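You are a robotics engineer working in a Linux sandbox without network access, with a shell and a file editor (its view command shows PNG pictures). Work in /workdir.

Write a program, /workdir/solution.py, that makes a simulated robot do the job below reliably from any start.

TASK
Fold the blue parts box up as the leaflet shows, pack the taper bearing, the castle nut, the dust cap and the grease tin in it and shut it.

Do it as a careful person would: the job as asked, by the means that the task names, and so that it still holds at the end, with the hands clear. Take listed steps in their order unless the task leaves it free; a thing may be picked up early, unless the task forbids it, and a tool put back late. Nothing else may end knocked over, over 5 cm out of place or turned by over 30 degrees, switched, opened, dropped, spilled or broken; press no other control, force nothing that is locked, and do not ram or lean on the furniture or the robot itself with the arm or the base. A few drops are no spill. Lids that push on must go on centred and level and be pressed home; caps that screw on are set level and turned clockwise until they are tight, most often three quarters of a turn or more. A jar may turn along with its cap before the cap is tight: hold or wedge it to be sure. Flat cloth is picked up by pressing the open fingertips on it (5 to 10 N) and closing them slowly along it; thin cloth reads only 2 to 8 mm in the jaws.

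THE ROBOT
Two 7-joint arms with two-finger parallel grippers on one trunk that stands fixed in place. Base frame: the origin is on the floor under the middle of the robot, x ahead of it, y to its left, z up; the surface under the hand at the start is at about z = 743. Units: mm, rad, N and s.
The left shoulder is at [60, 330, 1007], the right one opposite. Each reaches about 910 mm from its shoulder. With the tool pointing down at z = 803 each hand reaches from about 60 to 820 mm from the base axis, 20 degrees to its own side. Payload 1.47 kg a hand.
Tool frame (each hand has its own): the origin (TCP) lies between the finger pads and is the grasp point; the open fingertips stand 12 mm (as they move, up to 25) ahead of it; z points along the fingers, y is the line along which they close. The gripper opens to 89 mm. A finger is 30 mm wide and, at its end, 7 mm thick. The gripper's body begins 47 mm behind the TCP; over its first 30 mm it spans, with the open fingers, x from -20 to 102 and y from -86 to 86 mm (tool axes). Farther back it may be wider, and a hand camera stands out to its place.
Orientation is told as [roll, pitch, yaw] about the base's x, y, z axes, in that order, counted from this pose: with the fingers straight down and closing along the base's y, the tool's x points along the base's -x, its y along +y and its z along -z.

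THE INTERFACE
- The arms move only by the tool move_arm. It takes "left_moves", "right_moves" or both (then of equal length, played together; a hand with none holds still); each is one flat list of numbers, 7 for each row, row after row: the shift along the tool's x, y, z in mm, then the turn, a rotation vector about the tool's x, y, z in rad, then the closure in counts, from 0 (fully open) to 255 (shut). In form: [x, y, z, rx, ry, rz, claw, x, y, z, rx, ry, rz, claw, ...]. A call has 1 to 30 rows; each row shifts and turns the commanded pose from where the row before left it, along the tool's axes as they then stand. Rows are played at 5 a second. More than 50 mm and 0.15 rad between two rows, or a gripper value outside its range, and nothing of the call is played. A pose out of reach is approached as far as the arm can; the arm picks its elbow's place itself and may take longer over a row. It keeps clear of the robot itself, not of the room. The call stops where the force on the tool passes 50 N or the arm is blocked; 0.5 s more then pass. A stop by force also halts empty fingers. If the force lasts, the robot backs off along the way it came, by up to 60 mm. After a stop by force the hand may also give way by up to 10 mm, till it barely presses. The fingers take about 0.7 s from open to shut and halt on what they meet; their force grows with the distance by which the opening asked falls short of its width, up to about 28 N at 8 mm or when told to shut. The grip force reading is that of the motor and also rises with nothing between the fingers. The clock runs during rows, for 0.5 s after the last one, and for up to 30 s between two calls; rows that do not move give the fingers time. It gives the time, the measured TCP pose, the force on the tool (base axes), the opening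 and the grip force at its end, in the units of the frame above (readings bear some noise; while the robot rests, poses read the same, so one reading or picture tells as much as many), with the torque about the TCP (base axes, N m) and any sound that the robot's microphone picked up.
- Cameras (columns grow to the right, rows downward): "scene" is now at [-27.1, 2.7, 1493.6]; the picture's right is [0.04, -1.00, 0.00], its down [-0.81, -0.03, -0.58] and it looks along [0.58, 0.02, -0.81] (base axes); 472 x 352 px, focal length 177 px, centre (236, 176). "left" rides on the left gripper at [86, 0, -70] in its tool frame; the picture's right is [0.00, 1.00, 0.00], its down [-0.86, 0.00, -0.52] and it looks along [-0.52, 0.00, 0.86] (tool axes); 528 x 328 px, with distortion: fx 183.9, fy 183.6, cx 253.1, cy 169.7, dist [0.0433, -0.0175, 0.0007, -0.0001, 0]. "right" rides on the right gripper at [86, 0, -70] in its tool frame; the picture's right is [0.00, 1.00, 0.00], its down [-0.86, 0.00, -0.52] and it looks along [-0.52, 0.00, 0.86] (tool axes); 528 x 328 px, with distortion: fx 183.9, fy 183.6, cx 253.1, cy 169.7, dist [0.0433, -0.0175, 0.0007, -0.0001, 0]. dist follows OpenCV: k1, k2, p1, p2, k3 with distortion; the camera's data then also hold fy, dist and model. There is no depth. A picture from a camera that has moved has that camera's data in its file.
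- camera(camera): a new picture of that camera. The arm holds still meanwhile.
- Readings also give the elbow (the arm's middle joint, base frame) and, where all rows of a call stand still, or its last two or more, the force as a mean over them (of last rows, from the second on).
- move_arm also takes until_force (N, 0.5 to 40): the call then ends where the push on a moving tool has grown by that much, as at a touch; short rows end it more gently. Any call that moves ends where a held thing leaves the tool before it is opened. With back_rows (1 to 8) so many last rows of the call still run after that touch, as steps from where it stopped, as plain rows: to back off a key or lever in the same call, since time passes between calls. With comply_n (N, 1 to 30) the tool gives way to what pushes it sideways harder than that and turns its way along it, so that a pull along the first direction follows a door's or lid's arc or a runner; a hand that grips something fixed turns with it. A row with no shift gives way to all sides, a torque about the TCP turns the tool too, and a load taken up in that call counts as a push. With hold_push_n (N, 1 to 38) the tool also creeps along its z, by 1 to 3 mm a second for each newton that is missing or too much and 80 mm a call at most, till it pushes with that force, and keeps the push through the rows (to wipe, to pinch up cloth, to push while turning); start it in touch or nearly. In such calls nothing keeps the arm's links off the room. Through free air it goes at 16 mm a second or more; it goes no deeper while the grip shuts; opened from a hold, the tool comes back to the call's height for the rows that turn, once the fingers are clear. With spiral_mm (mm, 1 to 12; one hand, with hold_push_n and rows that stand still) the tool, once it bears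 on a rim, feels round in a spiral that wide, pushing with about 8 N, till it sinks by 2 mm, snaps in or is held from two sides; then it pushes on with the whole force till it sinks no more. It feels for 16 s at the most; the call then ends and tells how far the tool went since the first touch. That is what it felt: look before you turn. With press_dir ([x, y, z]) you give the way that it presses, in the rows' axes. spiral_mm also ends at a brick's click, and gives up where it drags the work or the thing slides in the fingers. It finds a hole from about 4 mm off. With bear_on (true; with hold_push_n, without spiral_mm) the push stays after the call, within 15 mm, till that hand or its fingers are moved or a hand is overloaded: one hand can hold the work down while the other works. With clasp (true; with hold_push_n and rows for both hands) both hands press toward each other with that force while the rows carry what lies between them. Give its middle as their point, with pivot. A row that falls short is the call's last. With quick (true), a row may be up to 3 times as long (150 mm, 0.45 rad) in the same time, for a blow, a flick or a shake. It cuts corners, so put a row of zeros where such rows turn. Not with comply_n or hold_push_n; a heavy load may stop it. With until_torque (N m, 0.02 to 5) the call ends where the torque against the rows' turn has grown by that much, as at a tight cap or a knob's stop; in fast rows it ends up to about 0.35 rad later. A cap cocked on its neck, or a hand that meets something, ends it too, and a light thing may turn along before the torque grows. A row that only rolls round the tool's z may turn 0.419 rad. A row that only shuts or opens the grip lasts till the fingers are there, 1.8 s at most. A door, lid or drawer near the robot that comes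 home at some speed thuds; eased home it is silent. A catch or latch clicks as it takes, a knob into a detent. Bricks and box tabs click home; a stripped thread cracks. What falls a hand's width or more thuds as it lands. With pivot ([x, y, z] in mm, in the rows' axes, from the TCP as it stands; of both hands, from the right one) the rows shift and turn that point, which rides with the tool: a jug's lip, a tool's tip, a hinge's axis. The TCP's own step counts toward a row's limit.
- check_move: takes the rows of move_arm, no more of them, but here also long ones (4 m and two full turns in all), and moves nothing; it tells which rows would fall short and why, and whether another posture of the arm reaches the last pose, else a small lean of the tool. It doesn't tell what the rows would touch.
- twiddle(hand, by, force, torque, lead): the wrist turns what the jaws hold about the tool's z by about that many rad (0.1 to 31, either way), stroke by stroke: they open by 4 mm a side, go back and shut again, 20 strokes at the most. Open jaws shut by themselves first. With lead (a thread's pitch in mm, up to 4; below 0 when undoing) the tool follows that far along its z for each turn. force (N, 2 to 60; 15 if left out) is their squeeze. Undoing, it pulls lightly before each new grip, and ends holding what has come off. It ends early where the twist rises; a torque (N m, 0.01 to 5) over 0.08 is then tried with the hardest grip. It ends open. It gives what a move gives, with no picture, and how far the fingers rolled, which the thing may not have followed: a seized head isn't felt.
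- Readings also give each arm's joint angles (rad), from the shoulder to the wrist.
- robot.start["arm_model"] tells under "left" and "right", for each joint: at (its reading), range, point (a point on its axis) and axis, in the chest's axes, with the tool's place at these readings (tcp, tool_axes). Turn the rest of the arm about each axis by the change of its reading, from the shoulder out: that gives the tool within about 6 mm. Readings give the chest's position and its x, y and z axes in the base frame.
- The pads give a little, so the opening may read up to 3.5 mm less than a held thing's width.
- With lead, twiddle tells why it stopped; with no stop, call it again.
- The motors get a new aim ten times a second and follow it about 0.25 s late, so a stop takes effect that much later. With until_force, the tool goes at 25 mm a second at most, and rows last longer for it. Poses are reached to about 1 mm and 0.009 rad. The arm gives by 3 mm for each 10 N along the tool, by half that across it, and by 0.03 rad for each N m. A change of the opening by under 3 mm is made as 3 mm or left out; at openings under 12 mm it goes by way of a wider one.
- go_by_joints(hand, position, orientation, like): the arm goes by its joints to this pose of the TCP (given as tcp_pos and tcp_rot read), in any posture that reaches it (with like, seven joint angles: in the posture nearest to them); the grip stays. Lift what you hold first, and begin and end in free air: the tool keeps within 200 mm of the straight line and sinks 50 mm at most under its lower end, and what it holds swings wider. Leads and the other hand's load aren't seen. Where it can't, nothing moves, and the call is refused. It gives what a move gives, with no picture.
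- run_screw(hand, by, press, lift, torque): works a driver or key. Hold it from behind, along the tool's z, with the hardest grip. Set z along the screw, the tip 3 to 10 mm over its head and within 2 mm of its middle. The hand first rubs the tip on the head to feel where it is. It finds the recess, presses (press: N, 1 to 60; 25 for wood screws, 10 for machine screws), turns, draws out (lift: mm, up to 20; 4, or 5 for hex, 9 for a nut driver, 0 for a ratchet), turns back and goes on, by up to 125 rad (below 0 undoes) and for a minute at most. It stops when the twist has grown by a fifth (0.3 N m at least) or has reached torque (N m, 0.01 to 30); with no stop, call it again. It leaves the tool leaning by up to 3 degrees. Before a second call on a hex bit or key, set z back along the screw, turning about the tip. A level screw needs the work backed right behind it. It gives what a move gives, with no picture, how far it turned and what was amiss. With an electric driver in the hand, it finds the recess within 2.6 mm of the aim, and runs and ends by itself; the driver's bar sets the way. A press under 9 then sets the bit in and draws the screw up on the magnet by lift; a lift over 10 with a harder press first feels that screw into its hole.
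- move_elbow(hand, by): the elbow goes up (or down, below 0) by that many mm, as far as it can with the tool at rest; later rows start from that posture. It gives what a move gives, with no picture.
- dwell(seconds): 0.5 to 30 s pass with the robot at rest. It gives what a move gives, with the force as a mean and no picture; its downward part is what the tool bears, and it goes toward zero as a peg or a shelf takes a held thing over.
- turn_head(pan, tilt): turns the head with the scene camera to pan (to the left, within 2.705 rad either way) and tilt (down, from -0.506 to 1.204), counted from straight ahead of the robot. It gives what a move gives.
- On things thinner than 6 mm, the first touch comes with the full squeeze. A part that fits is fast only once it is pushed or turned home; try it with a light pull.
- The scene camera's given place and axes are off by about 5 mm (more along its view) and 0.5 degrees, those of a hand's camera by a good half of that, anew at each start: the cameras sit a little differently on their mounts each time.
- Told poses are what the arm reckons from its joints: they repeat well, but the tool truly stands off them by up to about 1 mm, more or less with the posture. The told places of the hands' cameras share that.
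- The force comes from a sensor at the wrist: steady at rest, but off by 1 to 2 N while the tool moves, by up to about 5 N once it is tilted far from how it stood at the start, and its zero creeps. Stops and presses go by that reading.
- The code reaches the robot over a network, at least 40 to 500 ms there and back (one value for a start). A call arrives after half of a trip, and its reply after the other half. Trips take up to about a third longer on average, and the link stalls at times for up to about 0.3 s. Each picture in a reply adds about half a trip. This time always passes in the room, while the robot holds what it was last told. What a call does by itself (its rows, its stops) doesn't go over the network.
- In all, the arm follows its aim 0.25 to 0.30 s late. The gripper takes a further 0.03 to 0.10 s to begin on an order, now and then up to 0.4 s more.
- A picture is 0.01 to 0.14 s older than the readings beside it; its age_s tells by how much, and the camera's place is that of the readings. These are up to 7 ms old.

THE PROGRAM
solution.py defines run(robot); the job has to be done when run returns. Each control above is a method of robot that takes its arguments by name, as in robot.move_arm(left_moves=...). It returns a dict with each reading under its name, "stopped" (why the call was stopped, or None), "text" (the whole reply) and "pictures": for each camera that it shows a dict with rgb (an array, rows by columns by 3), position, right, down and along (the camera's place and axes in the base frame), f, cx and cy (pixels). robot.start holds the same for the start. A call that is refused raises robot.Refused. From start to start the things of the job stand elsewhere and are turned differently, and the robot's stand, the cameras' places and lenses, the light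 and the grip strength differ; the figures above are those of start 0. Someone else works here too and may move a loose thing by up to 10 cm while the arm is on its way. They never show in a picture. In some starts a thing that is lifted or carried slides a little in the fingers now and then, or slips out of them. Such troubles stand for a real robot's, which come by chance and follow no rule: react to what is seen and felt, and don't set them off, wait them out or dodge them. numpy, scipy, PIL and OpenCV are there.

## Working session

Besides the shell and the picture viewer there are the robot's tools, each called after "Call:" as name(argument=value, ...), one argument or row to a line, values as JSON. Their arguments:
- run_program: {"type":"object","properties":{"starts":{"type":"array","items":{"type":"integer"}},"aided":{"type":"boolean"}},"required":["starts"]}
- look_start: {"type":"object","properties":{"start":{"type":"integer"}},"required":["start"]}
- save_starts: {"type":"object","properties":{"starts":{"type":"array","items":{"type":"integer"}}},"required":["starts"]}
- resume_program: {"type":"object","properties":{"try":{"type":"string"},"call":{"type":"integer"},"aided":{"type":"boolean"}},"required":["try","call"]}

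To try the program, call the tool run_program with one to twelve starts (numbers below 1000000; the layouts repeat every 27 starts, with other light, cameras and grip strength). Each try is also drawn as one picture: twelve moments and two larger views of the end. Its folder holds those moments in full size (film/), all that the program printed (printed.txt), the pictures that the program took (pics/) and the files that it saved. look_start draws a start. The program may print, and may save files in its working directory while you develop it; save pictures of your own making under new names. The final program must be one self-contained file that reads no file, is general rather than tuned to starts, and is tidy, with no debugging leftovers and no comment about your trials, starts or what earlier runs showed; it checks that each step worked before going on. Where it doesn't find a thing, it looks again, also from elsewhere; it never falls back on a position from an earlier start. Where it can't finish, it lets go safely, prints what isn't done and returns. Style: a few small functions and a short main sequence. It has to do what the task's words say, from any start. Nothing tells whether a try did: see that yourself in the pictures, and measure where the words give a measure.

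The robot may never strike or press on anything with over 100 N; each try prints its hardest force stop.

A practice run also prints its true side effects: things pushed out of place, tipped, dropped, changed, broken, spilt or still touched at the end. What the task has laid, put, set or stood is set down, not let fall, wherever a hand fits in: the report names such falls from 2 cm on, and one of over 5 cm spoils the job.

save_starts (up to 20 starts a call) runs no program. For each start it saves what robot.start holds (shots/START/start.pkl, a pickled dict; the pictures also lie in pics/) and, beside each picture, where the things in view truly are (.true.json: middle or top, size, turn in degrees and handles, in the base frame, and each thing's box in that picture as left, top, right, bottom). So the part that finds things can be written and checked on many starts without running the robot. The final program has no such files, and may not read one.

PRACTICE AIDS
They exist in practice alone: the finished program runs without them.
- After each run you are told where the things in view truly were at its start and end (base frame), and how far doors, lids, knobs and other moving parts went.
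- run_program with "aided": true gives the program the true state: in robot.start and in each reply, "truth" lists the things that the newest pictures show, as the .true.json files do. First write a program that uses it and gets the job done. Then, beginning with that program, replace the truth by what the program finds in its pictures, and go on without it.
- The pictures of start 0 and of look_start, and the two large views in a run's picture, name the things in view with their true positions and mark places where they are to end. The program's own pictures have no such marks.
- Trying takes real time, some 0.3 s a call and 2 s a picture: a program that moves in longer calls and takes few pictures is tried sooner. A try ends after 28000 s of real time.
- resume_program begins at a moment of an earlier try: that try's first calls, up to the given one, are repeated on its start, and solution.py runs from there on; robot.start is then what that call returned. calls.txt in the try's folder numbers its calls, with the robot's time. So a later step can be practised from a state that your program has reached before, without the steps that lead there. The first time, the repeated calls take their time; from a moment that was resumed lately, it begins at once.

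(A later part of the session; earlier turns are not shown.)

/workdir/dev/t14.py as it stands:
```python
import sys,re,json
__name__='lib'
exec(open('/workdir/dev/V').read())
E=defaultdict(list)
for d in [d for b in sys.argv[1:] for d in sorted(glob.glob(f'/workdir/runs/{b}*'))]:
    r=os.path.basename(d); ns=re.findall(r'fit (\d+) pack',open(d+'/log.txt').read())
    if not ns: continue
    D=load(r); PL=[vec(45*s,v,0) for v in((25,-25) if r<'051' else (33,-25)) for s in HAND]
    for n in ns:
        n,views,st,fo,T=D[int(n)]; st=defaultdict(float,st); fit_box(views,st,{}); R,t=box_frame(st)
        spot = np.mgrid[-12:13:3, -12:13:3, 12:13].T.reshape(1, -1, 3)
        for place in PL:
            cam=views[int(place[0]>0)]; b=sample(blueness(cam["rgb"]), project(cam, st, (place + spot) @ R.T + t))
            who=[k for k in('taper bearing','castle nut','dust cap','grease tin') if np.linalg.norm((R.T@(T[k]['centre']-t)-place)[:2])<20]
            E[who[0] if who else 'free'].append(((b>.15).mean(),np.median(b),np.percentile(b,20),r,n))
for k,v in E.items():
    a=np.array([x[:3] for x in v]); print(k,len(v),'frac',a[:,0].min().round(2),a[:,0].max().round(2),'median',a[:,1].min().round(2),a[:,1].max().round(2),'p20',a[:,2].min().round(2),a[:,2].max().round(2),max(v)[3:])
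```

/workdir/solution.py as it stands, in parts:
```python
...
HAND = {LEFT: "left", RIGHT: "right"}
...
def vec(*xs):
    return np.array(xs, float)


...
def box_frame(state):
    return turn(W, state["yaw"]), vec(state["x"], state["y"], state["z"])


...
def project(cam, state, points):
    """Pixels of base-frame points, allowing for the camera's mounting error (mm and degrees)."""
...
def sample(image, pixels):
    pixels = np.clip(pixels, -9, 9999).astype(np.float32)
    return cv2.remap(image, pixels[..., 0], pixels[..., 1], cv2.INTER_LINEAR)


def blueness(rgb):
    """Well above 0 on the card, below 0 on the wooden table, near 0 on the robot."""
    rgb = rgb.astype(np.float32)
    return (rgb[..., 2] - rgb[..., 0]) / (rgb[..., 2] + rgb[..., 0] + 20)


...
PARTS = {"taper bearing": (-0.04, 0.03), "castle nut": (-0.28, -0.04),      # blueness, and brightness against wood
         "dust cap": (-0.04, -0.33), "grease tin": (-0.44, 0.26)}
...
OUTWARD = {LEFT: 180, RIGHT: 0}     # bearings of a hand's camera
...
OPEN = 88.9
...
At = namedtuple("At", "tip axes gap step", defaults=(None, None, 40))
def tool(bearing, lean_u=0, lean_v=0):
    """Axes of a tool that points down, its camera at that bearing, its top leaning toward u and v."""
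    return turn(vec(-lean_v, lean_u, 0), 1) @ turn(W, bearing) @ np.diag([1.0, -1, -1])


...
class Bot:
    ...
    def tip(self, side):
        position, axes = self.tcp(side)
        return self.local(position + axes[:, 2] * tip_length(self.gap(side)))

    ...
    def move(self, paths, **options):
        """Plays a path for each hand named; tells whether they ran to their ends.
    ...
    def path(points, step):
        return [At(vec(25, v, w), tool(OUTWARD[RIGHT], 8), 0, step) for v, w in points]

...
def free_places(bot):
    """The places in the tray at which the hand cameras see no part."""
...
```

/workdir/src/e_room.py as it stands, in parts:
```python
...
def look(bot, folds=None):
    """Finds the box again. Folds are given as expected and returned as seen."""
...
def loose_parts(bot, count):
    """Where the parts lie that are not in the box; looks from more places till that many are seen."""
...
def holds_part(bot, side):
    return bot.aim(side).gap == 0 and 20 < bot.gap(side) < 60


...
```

```bash
cd /workdir && sed -i 's/\btrial\b/guess/g' src/e_room.py && dev/P <<'EOF'
@@ f
PLACES = [vec(45 * side, v, 0) for v in (33, -25) for side in HAND]
==>
PLACES = [vec(45 * side, v, 0) for v in (33, -25) for side in HAND]
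SPARE_PLACE = 4 * V     # for the last part, if one that slipped lies across two places
@@ f
        cam = views[np.sign(place[0])]
        spot = place + np.mgrid[-12:13:3, -12:13:3, 12:13].T.reshape(1, -1, 3)
...
    R, t = box_frame(bot.state)
==>
        cam = views[np.sign(place[0])]
        spot = place * (1.25, 1, 1) + np.mgrid[-24:25:3, -12:13:3, 12:13].T.reshape(1, -1, 3)
        return np.mean(sample(blueness(cam["rgb"]), project(cam, bot.state, spot @ R.T + t)) > 0.15) > 0.87

    bot.move({side: [At(vec(70 * side, -10, 170), tool(OUTWARD[side], 5 * side), OPEN)] for side in HAND})
    look(bot)
    R, t = box_frame(bot.state)
@@ f
    if holds_part(bot, side):
        look(bot)
        for shift
==>
    held = holds_part(bot, side)
    if held:
        look(bot)
        for shift
@@ f
    bot.go(side, At(vec(130 * side, -20, 130)))
==>
    bot.go(side, At(vec(130 * side, -20, 130)))
    return held
@@ f
    places = PLACES
    for _ in range(14):
        part, *others = loose_parts(bot, len(places))
==>
    places, loose = PLACES, len(PARTS)
    for _ in range(14):
        part, *others = loose_parts(bot, loose)
@@ f
            put_in(bot, side, max(places, key=lambda place: side * place[0]))
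...
        if not places:
==>
            held = put_in(bot, side, max(places, key=lambda place: side * place[0], default=SPARE_PLACE))
            before, places = places, free_places(bot)
            loose -= len(places) < len(before) if before else held
        if not loose:
EOF
sed -i 's/spot = np.mgrid\[-12:13:3, -12/spot = np.mgrid[-24:25:3, -12/; s/(place + spot)/(place*(1.25,1,1) + spot)/; s/if r<.051. else (33,-25)/if r<"051" else (33,-25)/' dev/t14.py; python3 dev/t14.py 048 049 050 051
cat > dev/inject.py <<'EOF'

# ---- fault injection (dev only)
_pi=put_in; _drops=[(-80,25),(-113,-10),None,(62,4)]
def put_in(bot,side,place):
    d=_drops.pop(0) if _drops else None
    if d is None: return _pi(bot,side,place)
    go=bot.go
    def spy(s,*path,**k):
        if len(path)==3 and path[0].step==20:
            h=path[0].tip[2]; bot.go=go
            go(s,path[0],path[1],At(vec(*d,h),step=20)); go(s,*[At(vec(*d,h),gap=60)]*3); return go(s,At(vec(*d,h+10),gap=0))
        return go(s,*path,**k)
    bot.go=spy; r=_pi(bot,side,place); del bot.go; return r
EOF
dev/B pack shut_lid 051_start64; cat dev/inject.py >> solution.py
```

```text
free 181 frac 1.0 1.0 median 0.25 0.41 p20 0.25 0.4 ('048_start28', 417)
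dust cap 79 frac 0.03 0.32 median -0.04 0.05 p20 -0.04 0.04 ('049_start42', 384)
grease tin 69 frac 0.12 0.31 median -0.45 0.02 p20 -0.47 0.02 ('049_start42', 358)
taper bearing 77 frac 0.24 0.54 median -0.04 0.18 p20 -0.07 0.05 ('048_start28', 443)
castle nut 78 frac 0.3 0.48 median -0.25 0.13 p20 -0.38 -0.24 ('050_start51', 358)
resume 051_start64 311
1422 lines
```

```bash
cd /workdir; ls; ls src dev | head -100; wc -l src/* solution.py; tail -50 solution.py
```

```text
dev
pics
runs
shots
solution.py
src
start0
dev:
B
L
LL
M
P
S
V
all_scene.png
base0.py
e1.py
e10.py
e11.py
e12.py
e13.py
e14.py
e15.py
e16.py
e2.py
e3.py
e4.py
e5.py
e6.py
e7.py
e8.py
e9.py
fitc.py
geo.py
grip.png
inject.py
kin.py
kinds.pkl
lay.py
lay0.png
lay1.png
leaf0.png
leaf1.png
lib.py
lid.py
m.png
maps.pkl
o0.png
o1.png
o2.png
omean.png
poses.pkl
s0_left.png
s0_right.png
s0_scene.png
s1.py
shim.py
src_043
src_044
src_047
src_048
src_051
t1.py
t10.py
t11.py
t12.py
t13.py
t14.py
t15.py
t16.py
t17.py
t2.py
t3.py
t4.py
t5.py
t6.py
t7.py
t8.py
t9.py
things.pkl
tray.py
vis.py

src:
a_model.py
b_vision.py
c_table.py
d_bot.py
e_room.py
f_fold.py
   109 src/a_model.py
   134 src/b_vision.py
   125 src/c_table.py
   193 src/d_bot.py
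   292 src/e_room.py
   497 src/f_fold.py
  1435 solution.py
  2785 total
    g=globals()[name]
    def w(*a,**k):
        r=g(*a,**k); f(r,*a); return r
    w.__name__=name; globals()[name]=w
_fit=fit_box
def fit_box(views,state,folds):
    pickle.dump((_spy.n,views,dict(state),folds,{n:_T[n] for n in _T}),_views); _views.flush()
    r=_fit(views,state,folds); who=[f.name for f in traceback.extract_stack()[:-1] if f.name!='look'][-1]
    log(f"fit {_spy.n} {who} n={_n[0]}",_err(_spy.bot),*[f"{ab(AB[k])} {state[k]:.0f}/{_T.get(AB[k],{}).get('now',np.nan):.0f}" for k in folds]); return r
_n=[0]
_wrap('refine',lambda r,*a:_n.__setitem__(0,r[1]))
_wrap('best_place',lambda r,*a:log('place',[int(x) for x in r.values()]))
_wrap('find_parts',lambda r,*a:log('parts',*[f"{p[:2].round()}"+min([(d:=np.linalg.norm(p[:2]-_T[n]['centre'][:2]),f"{n[-3:]}{d:.0f}") for n in('taper bearing','castle nut','dust cap','grease tin') if n in _T]+[(999,'')])[1] for p in r]))
_init=Bot.__init__
def _new(s,r):
    if 'left_tcp_pos' not in r.start: r.start=dict(r.start,**r.r.dwell(seconds=0.5)); r.n+=1
    _init(s,r); r.bot=s
    if SAVED:
        d=pickle.loads(zlib.decompress(base64.b64decode(SAVED))); r.start=dict(r.start,arm_model=d.pop('arm')); s.__dict__.update(d)
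Bot.__init__=_new
STEPS=['find_box','make_room','fold_tray','fold_back_ears','raise_lid','fold_lid_flaps','pack','shut_lid']
def _step(name):
    g=globals()[name]
    def w(b):
        if not STEPS.index(FIRST)<=STEPS.index(name)<=STEPS.index(LAST): return
        d={k:(v.clip(0,255).astype(np.uint8).astype(np.int16) if k in('on_table','off_stand') and v is not None else v) for k,v in b.__dict__.items() if k not in('robot','reply')}; d['arm']=_spy.start['arm_model']
        open(name+'.txt','w').write(f"{_spy.n} "+base64.b64encode(zlib.compress(pickle.dumps(d))).decode())
        log('STEP',name,'call',_spy.n,'t',b.reply['time'],'cpu',round(time.process_time()))
        try: g(b)
        except Exception as e:
            log('FAILED',repr(e),[f"{f.name}:{f.lineno}" for f in traceback.extract_tb(e.__traceback__)][1:]); b.pictures('scene','left','right'); raise
    w.__name__=name; globals()[name]=w
for _k in STEPS: _step(_k)
_run=run
def run(robot):
    global _spy
    _spy=Spy(robot); _run(_spy); log('END',_spy.n,_spy.bot.reply['time'])

# ---- fault injection (dev only)
_pi=put_in; _drops=[(-80,25),(-113,-10),None,(62,4)]
def put_in(bot,side,place):
    d=_drops.pop(0) if _drops else None
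    if d is None: return _pi(bot,side,place)
    go=bot.go
    def spy(s,*path,**k):
        if len(path)==3 and path[0].step==20:
            h=path[0].tip[2]; bot.go=go
            go(s,path[0],path[1],At(vec(*d,h),step=20)); go(s,*[At(vec(*d,h),gap=60)]*3); return go(s,At(vec(*d,h+10),gap=0))
        return go(s,*path,**k)
    bot.go=spy; r=_pi(bot,side,place); del bot.go; return r
```

Call:
resume_program(
  try="051_start64",
  call=311,
  aided=true,
)

```text
start 64: the program ran to its end; ended at 947 s after 165 calls; force stops 0; side effects: kit bearing was dropped, not set down; taper bearing was let fall 5 cm into its place; castle nut was let fall 4 cm into its place; picture: runs/053_start64/film.png
truly, at the start (base frame, mm): blue parts box middle [457.0, -6.0, 740.0], turned -82.0 degrees; taper bearing middle [395.0, 199.0, 747.0], turned 149.0 degrees; blue parts box inside top [459.0, -6.0, 742.0], turned -82.0 degrees; castle nut middle [522.0, 265.0, 748.0], turned -80.0 degrees; dust cap middle [546.0, -264.0, 748.0], turned 8.0 degrees; grease tin middle [637.0, -224.0, 748.0], turned 71.0 degrees; blue parts box right front ear middle [381.0, -147.0, 740.0], turned to -0.0 degrees (shut 90.0, open 0.0); blue parts box right side middle [476.0, -133.0, 740.0], turned to 0.0 degrees (shut 90.0, open 0.0); blue parts box left side middle [438.0, 121.0, 740.0], turned to 0.0 degrees (shut 90.0, open 0.0); blue parts box left front ear middle [344.0, 107.0, 740.0], turned to -0.0 degrees (shut 90.0, open 0.0); blue parts box left back ear middle [530.0, 134.0, 740.0], turned to 0.0 degrees (shut 90.0, open 0.0); blue parts box right back ear middle [567.0, -119.0, 740.0], turned to 0.0 degrees (shut 90.0, open 0.0); blue parts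 box front wall middle [365.0, -20.0, 740.0], turned to -0.0 degrees (shut 90.0, open 0.0); blue parts box wall top middle [340.0, -23.0, 740.0], turned to -0.0 degrees (shut 90.0, open 0.0); blue parts box inner wall middle [316.0, -27.0, 740.0], turned to 0.0 degrees (shut 90.0, open 0.0); blue parts box left lid wing middle [622.0, 138.0, 740.0], turned to 0.0 degrees (shut 90.0, open 0.0)
truly, at the end (base frame, mm): blue parts box middle [484.0, -35.0, 740.0], turned -94.0 degrees; taper bearing middle [513.0, 41.0, 750.0], turned 162.0 degrees; blue parts box inside top [486.0, -36.0, 742.0], turned -94.0 degrees; castle nut middle [475.0, 85.0, 754.0], turned 90.0 degrees; dust cap middle [540.0, -288.0, 748.0], turned 5.0 degrees; grease tin middle [638.0, -292.0, 748.0], turned 64.0 degrees; blue parts box left side middle [491.0, 71.0, 762.0], turned to 90.7 degrees (shut 90.0, open 0.0); blue parts box wall top middle [416.0, -31.0, 784.0], turned to 87.4 degrees (shut 90.0, open 0.0); blue parts box left lid wing middle [632.0, 55.0, 830.0], turned to 96.6 degrees (shut 90.0, open 0.0); blue parts box inner wall middle [420.0, -31.0, 763.0], turned to 91.6 degrees (shut 90.0, open 0.0); blue parts box left back ear middle [559.0, 42.0, 762.0], turned to 86.8 degrees (shut 90.0, open 0.0); blue parts box front wall middle [413.0, -31.0, 762.0], turned to 89.3 degrees (shut 90.0, open 0.0); blue parts box lid middle [635.0, -45.0, 816.0], turned to 0.5 degrees (shut 90.0, open 0.0); blue parts box back wall middle [571.0, -41.0, 755.0], turned to 43.5 degrees (shut 90.0, open 0.0); blue parts box lid flap middle [681.0, -48.0, 880.0], turned to 49.0 degrees (shut 90.0, open 0.0); blue parts box right side middle [477.0, -142.0, 762.0], turned to 90.4 degrees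 (shut 90.0, open 0.0)
truly, parts that move: blue parts box right front ear turns from 90 (shut) to 0 (open) degrees: -0 at the start, -76.1 to 139.7 on the way, 89.5 at the end; blue parts box right side turns from 90 (shut) to 0 (open) degrees: 0 at the start, 0 to 159.9 on the way, 90.4 at the end; blue parts box left side turns from 90 (shut) to 0 (open) degrees: 0 at the start, 0 to 159.3 on the way, 90.7 at the end; blue parts box left front ear turns from 90 (shut) to 0 (open) degrees: -0 at the start, -74.3 to 141.9 on the way, 89.6 at the end; blue parts box left back ear turns from 90 (shut) to 0 (open) degrees: 0 at the start, -74.3 to 147 on the way, 86.8 at the end; blue parts box right back ear turns from 90 (shut) to 0 (open) degrees: 0 at the start, -76 to 144.8 on the way, 86.4 at the end; blue parts box front wall turns from 90 (shut) to 0 (open) degrees: -0 at the start, -0 to 90.6 on the way, 89.3 at the end; blue parts box wall top turns from 90 (shut) to 0 (open) degrees: -0 at the start, -0 to 98.5 on the way, 87.4 at the end
Stopped: could not get all the parts into the box. Not done: pack, shut lid
```

```bash
cd /workdir; cat src/a_model.py src/b_vision.py src/c_table.py
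```

```text
"""Folds the blue parts box, packs the four parts in it and shuts it.

Places are given in the box's own frame, in mm: u to the right, v from the front wall toward
the lid, w up from the table, with the origin under the middle of the box's floor.
Angles are in degrees. A side is LEFT or RIGHT and also names the hand that works there.
"""
import re
from collections import defaultdict, namedtuple
from functools import wraps
from itertools import permutations, product

import cv2
import numpy as np
from scipy import ndimage
from scipy.optimize import least_squares
from scipy.spatial.transform import Rotation

LEFT, RIGHT = -1, 1
FRONT, BACK = -1, 1
HAND = {LEFT: "left", RIGHT: "right"}
U, V, W = np.eye(3)


class Failed(Exception):
    """A step did not work."""


def vec(*xs):
    return np.array(xs, float)


def cos_sin(angle):
    return np.cos(np.radians(angle)), np.sin(np.radians(angle))


def turn(axis, angle):
    return cv2.Rodrigues(np.radians(angle) * np.asarray(axis, float))[0]


# ---------------------------------------------------------------- the blank

CARD = 3.0          # thickness
HALF_U = 106.5      # creases of the side walls
HALF_V = 71.5       # creases of the front and the back wall
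EAR_V = 68.1        # creases of the ears, and middle of the doubled front wall
WALL = 43.1         # height of a wall over its crease
LID = 133.0         # from the lid's crease to the tuck's
WING_U = 102.6      # creases of the lid's wings
MIDDLE = 48 * V     # of the flat blank


def mirrored(half):
    return half + [(-u, v) for u, v in half[::-1]]


def make_panels():
    """Panel -> (parent, point on its crease, direction away from the crease, flat outline)."""
    panels = {
        "floor": (None, (0, 0), V, mirrored([(106.5, -71.5), (106.5, 71.5)])),
        "front": ("floor", (0, -71.5), -V, mirrored([(108, -114.5), (108, -71.5)])),
        "rim": ("front", (0, -114.5), -V, mirrored([(104, -121.3), (104, -114.5)])),
        "inner": ("rim", (0, -121.3), -V,
                  mirrored([(42, -163), (45, -166), (74, -166), (77, -163), (101.5, -163), (104, -121.3)])),
        "back": ("floor", (0, 71.5), V, mirrored([(108, 71.5), (108, 114.6)])),
        "lid": ("back", (0, 114.6), V, mirrored([(102.6, 114.6), (102.6, 247.6)])),
        "tuck": ("lid", (0, 247.6), V, mirrored([(99, 247.6), (85, 285.5)])),
    }
    for s in HAND:
        def own(outline):
            return [(s * u, v) for u, v in outline][::s]

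        panels["side", s] = ("floor", (s * HALF_U, 0), s * U,
                             own([(106.5, -69), (149.7, -69), (149.7, 69), (106.5, 69)]))
        panels["ear", s, FRONT] = (("side", s), (0, -EAR_V), -V,
                                   own([(110, -68), (110, -124), (138, -124), (148.5, -102), (148.5, -68)]))
        panels["ear", s, BACK] = (("side", s), (0, EAR_V), V,
                                  own([(148.5, 68), (148.5, 99), (138, 119), (110, 119), (110, 68)]))
        panels["wing", s] = ("lid", (s * WING_U, 0), s * U,
                             own([(102.6, 122), (112, 128), (125, 142), (135, 158), (138, 175),
                                  (138, 227), (102.6, 241)]))
    return panels


PANELS = make_panels()


def place_panels(state):
    """Rotation and shift that take each flat panel into the base frame.

    A state holds the box's x, y, z and yaw, each panel's fold and each camera's mounting error."""
    placed = {None: box_frame(state)}
    for name, (parent, crease, out, _) in PANELS.items():
        R, t = placed[parent]
        folded = R @ turn(vec(out[1], -out[0], 0), state[name])
        placed[name] = folded, t + (R - folded) @ vec(*crease, CARD / 2)
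    return placed


def box_frame(state):
    return turn(W, state["yaw"]), vec(state["x"], state["y"], state["z"])


def middle_of(state):
    return vec(state["x"], state["y"]) + (turn(W, state["yaw"]) @ MIDDLE)[:2]


def placed_at(middle, yaw):
    x, y = middle - (turn(W, yaw) @ MIDDLE)[:2]
    return dict(x=x, y=y, yaw=yaw)


# ---------------------------------------------------------------- seeing the box

def project(cam, state, points):
    """Pixels of base-frame points, allowing for the camera's mounting error (mm and degrees)."""
    error = vec(*(state[cam["name"], i] for i in range(6)))
    axes = np.array([cam["right"], cam["down"], cam["along"]])
    p = ((points - cam["position"]) @ axes.T - error[:3]) @ turn(error[3:], 1)
    depth = np.maximum(p[..., 2], 5)
    x, y = p[..., 0] / depth, p[..., 1] / depth
    k1, k2, p1, p2, k3 = cam.get("dist", np.zeros(5))
    r2 = np.minimum(x * x + y * y, 4)
    k = 1 + r2 * (k1 + r2 * (k2 + r2 * k3)) + 2 * (p1 * y + p2 * x)
    return np.stack([cam["cx"] + cam["f"] * (x * k + p2 * r2),
                     cam["cy"] + cam.get("fy", cam["f"]) * (y * k + p1 * r2)], -1) - 0.5


def sample(image, pixels):
    pixels = np.clip(pixels, -9, 9999).astype(np.float32)
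    return cv2.remap(image, pixels[..., 0], pixels[..., 1], cv2.INTER_LINEAR)


def blueness(rgb):
    """Well above 0 on the card, below 0 on the wooden table, near 0 on the robot."""
    rgb = rgb.astype(np.float32)
    return (rgb[..., 2] - rgb[..., 0]) / (rgb[..., 2] + rgb[..., 0] + 20)


def card_votes(cam):
    """1 where a pixel shows card, -1 where it shows table, 0 where it tells nothing."""
    blue = blueness(cam["rgb"])
    return (blue > 0.12).astype(np.float32) - (blue < -0.12)


def border(corners):
    """Four points on each edge of a polygon."""
    return np.vstack(np.linspace(corners, np.roll(corners, -1, 0), 4, endpoint=False, axis=1))


def faces(cam, state, placed):
    """For each panel: the flat corners of the face that is turned to the camera, and their pixels."""
    for name, (_, _, _, outline) in PANELS.items():
        R, t = placed[name]
        upper = (cam["position"] - t) @ R[:, 2] > CARD / 2
        corners = np.array([(u, v, CARD * upper) for u, v in outline])[::1 if upper else -1]
        yield name, corners, project(cam, state, border(corners) @ R.T + t)


def silhouette(cam, state):
    mask = np.zeros(cam["rgb"].shape[:2], np.float32)
    for _, _, pixels in faces(cam, state, place_panels(state)):
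        cv2.fillPoly(mask, [np.round(pixels * 8).astype(np.int32)], 1, shift=3)
    return mask


def search(views, state, choices):
    """The one of these changes to the state under which the model covers the card best."""
    votes = [card_votes(cam) for cam in views]
    scores = np.array([sum(np.vdot(silhouette(cam, state | change), vote) for cam, vote in zip(views, votes))
                       for change in choices])
    return choices[np.argmax(scores > scores.max() - 25)]


def match_edges(cam, state, reach):
    """Pairs points on the model's outline with the nearest step from blue to table colour.

    Returns a list of (panel, flat points, pixels found, normals)."""
    mask, placed = silhouette(cam, state), place_panels(state)
    rgb = cv2.GaussianBlur(cam["rgb"].astype(np.float32), (0, 0), 0.7)
    blue, level = blueness(rgb), rgb[..., 2] - rgb[..., 0]
    steps = np.arange(-reach - 2, reach + 2.1, 0.5)
    matches = []
    for name, corners, _ in faces(cam, state, placed):
        R, t = placed[name]
        points, ahead = [], []
        for a, b in zip(corners, np.roll(corners, -1, 0)):
            n = int(np.linalg.norm(b - a) / 6)
            points += [a + (b - a) * i / (n + 1) for i in range(1, n + 1)]
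            ahead += [(b - a) / (n + 1)] * n
        points = np.array(points)
        at = project(cam, state, points @ R.T + t)
        along = project(cam, state, (points + ahead) @ R.T + t) - at
        normal = along[:, ::-1] * (-1, 1) / (np.linalg.norm(along, axis=1, keepdims=True) + 1e-9)
        keep = sample(mask, at[:, None] + normal[:, None] * vec(2, 3.5, 5, 7)[:, None]).max(1) < 0.3
        keep &= ((at > 4) & (at < vec(*mask.shape[::-1]) - 5)).all(1)
        line = at[:, None] + normal[:, None] * steps[:, None]
        colour, height = sample(blue, line), sample(level, line)
        drop = (height[:, 2:-6] - height[:, 6:-2]).clip(0)
        valid = (colour[:, :-8] > 0.1) & (colour[:, 8:] < -0.04)
        best = (drop * valid * (1 - 0.3 * abs(steps[4:-4]) / reach)).argmax(1)
        weight = drop ** 2 * (abs(np.arange(drop.shape[1]) - best[:, None]) <= 4) + 1e-9
        found = at + normal * ((weight @ steps[4:-4]) / weight.sum(1))[:, None]
        keep &= valid.any(1)
        if keep.any():
            matches.append((name, points[keep], found[keep], normal[keep]))
    return matches


def edge_errors(views, matches, state):
    placed, errors = place_panels(state), [[]]
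    for cam, own in zip(views, matches):
        if own:
            points = np.vstack([p @ placed[name][0].T + placed[name][1] for name, p, _, _ in own])
            found, normal = (np.vstack([match[i] for match in own]) for i in (2, 3))
            errors.append(((project(cam, state, points) - found) * normal).sum(1))
    return np.concatenate(errors)


def refine(views, state, slack):
    """Fits the model's outline to the pictures; slack tells what may change, and by about how much.

    Returns the changes and the number of outline points that then fit."""
    def changed(x):
        return {key: state[key] + by * slack[key] for key, by in zip(slack, x)}

    def errors(x):
        return np.r_[edge_errors(views, matches, state | changed(x)), x]

    x = np.zeros(len(slack))
    for reach in (8, 4, 2):
        matches = [match_edges(cam, state | changed(x), reach) for cam in views]
        x = least_squares(errors, x, loss="cauchy", f_scale=reach / 3, ftol=1e-3).x
    return changed(x), (abs(edge_errors(views, matches, state | changed(x))) < 1.5).sum()


def follow(views, state):
    """Walks the model to where the box lies now."""
    size = 16
    while size >= 4:
        change = search(views, state, [{}] + [{key: state[key] + sign * size * unit} for sign in (-1, 1)
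                                              for key, unit in (("x", 1), ("y", 1), ("yaw", 0.4))])
        state.update(change)
        size /= 1 if change else 2


# ---------------------------------------------------------------- seeing the table

CELL = 2.5
CELLS = np.mgrid[150:1100:CELL, -850:850:CELL].transpose(1, 2, 0)   # x and y of a map of the table
PART_HEIGHT = 18
PARTS = {"taper bearing": (-0.04, 0.03), "castle nut": (-0.28, -0.04),      # blueness, and brightness against wood
         "dust cap": (-0.04, -0.33), "grease tin": (-0.44, 0.26)}
BLANK = [(104, -166), (150, -124), (150, 119), (138, 227), (85, 286)]    # right half of its outline


def grown(mask, radius):
    disc = cv2.getStructuringElement(cv2.MORPH_ELLIPSE, (2 * round(radius / CELL) + 1,) * 2)
    return cv2.dilate(mask.astype(np.uint8), disc) > 0


def opened(mask, radius):
    return grown(~grown(~mask, radius), radius)


def largest(mask):
    labels, _ = ndimage.label(mask)
    return mask & (labels == np.bincount(labels[mask], minlength=1).argmax())


def distances(point):
    return np.linalg.norm(CELLS - point[:2], axis=2)


def laid(half, state):
    """Base-frame corners of a shape that is given by its right half in the box's frame."""
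    return np.array(mirrored(half)) @ turn(W, state["yaw"])[:2, :2].T + (state["x"], state["y"])


def covered(half, *states):
    """The cells under such a shape, with the box in any of these states."""
    return np.any([hull(laid(half, state)) for state in states], 0)


def hull(points):
    corners = cv2.convexHull(np.round((points - CELLS[0, 0]) / CELL)[:, ::-1].astype(np.int32))
    return cv2.fillConvexPoly(np.zeros(CELLS.shape[:2], np.uint8), corners, 1) > 0


def value_at(chart, points):
    index = np.round((np.asarray(points)[..., :2] - CELLS[0, 0]) / CELL).astype(int)
    index = index.clip(0, np.array(chart.shape) - 1)
    return chart[index[..., 0], index[..., 1]]


def from_above(cam, state, height):
    points = np.dstack([CELLS, np.full(CELLS.shape[:2], state["z"] + height)])
    return sample(cam["rgb"], project(cam, state, points)).astype(np.float32)


def wooden(rgb):
    r, g, b = np.log(rgb + 5).transpose(2, 0, 1)
    colour = np.dstack([(r - g) / 0.08, (b - g) / 0.13, g / 0.7])
    brown = (blueness(rgb) < -0.12) & (distances((600, 0)) < 600)
    return np.linalg.norm(colour - np.median(colour[brown], axis=0), axis=2) < 1 if brown.any() else brown


def bare(cam, state, height):
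    """The cells at which the picture shows nothing but wood or the box."""
    rgb = from_above(cam, state, height)
    model = from_above(dict(cam, rgb=silhouette(cam, state)), state, height) > 0.5
    return wooden(rgb) | grown(grown(model, 12) & (blueness(rgb) > 0.1), 5)


def find_blank(views, state):
    """Puts the flat model on the largest patch of card; tells whether there is one."""
    patch = largest(opened(sum(blueness(from_above(cam, state, CARD)) > 0.15 for cam in views) > 1, 10))
    if patch.sum() * CELL ** 2 < 40000:
        return False
    state.update(search(views, state, [placed_at(CELLS[patch].mean(0), yaw) for yaw in range(-270, 90, 8)]))
    follow(views, state)
    return True


def map_table(views, state):
    """Two maps, in mm: how far each cell lies inside the table, and how far from the leaflet's stand."""
    from_head, *from_hands = (bare(cam, state, 0) for cam in views)
    top = largest(opened(ndimage.binary_fill_holes(~opened(~(from_head & np.any(from_hands, 0)), 8)), 40))
    top = hull(cv2.boxPoints(cv2.minAreaRect(np.float32(CELLS[top & ~grown(covered(BLANK, state), 15)]))))
    pale = blueness(from_above(views[0], state, 0)) > -0.16
    stand = largest(opened(top & ~from_head & pale, 15) & (CELLS[..., 0] > 550))
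    stand = hull(CELLS[stand]) if stand.any() else CELLS[..., 0] > 1090
    return tuple(CELL * ndimage.distance_transform_edt(mask) for mask in (top, ~stand))


def roundness(cam, state):
    """How well a disc of a part's size stands out against wood or card, for each cell."""
    things = (~opened(bare(cam, state, PART_HEIGHT / 2), 4)).astype(np.float32)
    distance, scores = np.hypot(*np.mgrid[-45:46:CELL, -45:46:CELL]), []
    for radius in (15, 19, 24, 28, 32):
        body, around = abs(distance - radius + 7) < 7, abs(distance - radius - 7) < 5
        scores.append(cv2.filter2D(things, -1, body / body.sum() - around / around.sum()))
    return np.max(scores, 0)


def find_parts(views, state, where):
    """The middles of the parts in these cells, the clearest first: round in some view, and wood in none."""
    scores = np.sort([roundness(cam, state) for cam in views], 0)
    score, parts = (0.8 * scores[-1] + 0.2 * scores[-2:][0].clip(0.3)) * where, []
    for cam in views:
        score[opened(wooden(from_above(cam, state, PART_HEIGHT / 2)), 15)] = 0
    while score.max() > 0.68:
        close = distances(CELLS[np.unravel_index(score.argmax(), score.shape)]) < 36
        parts.append(vec(*CELLS[close & (score > score.max() - 0.1)].mean(0), state["z"]))
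        score[close] = 0
    return parts


def in_listed_order(views, state, parts):
    """Sorts the parts that are still to be packed by their looks."""
    def looks(part):
        rgb, _ = max(charts, key=lambda chart: value_at(chart[1], part))
        body, wood = rgb[distances(part) < 18].mean(0), np.median(rgb[abs(distances(part) - 42) < 6], 0)
        return vec(blueness(body), (body[1] - wood[1]) / (body[1] + wood[1] + 1))

    charts = [(from_above(cam, state, PART_HEIGHT), roundness(cam, state)) for cam in views]
    seen, expected = np.array([looks(part) for part in parts]), list(PARTS.values())[-len(parts):]
    order = min(permutations(range(len(parts))), key=lambda order: np.sum((seen[list(order)] - expected) ** 2))
    return [parts[i] for i in order]
```

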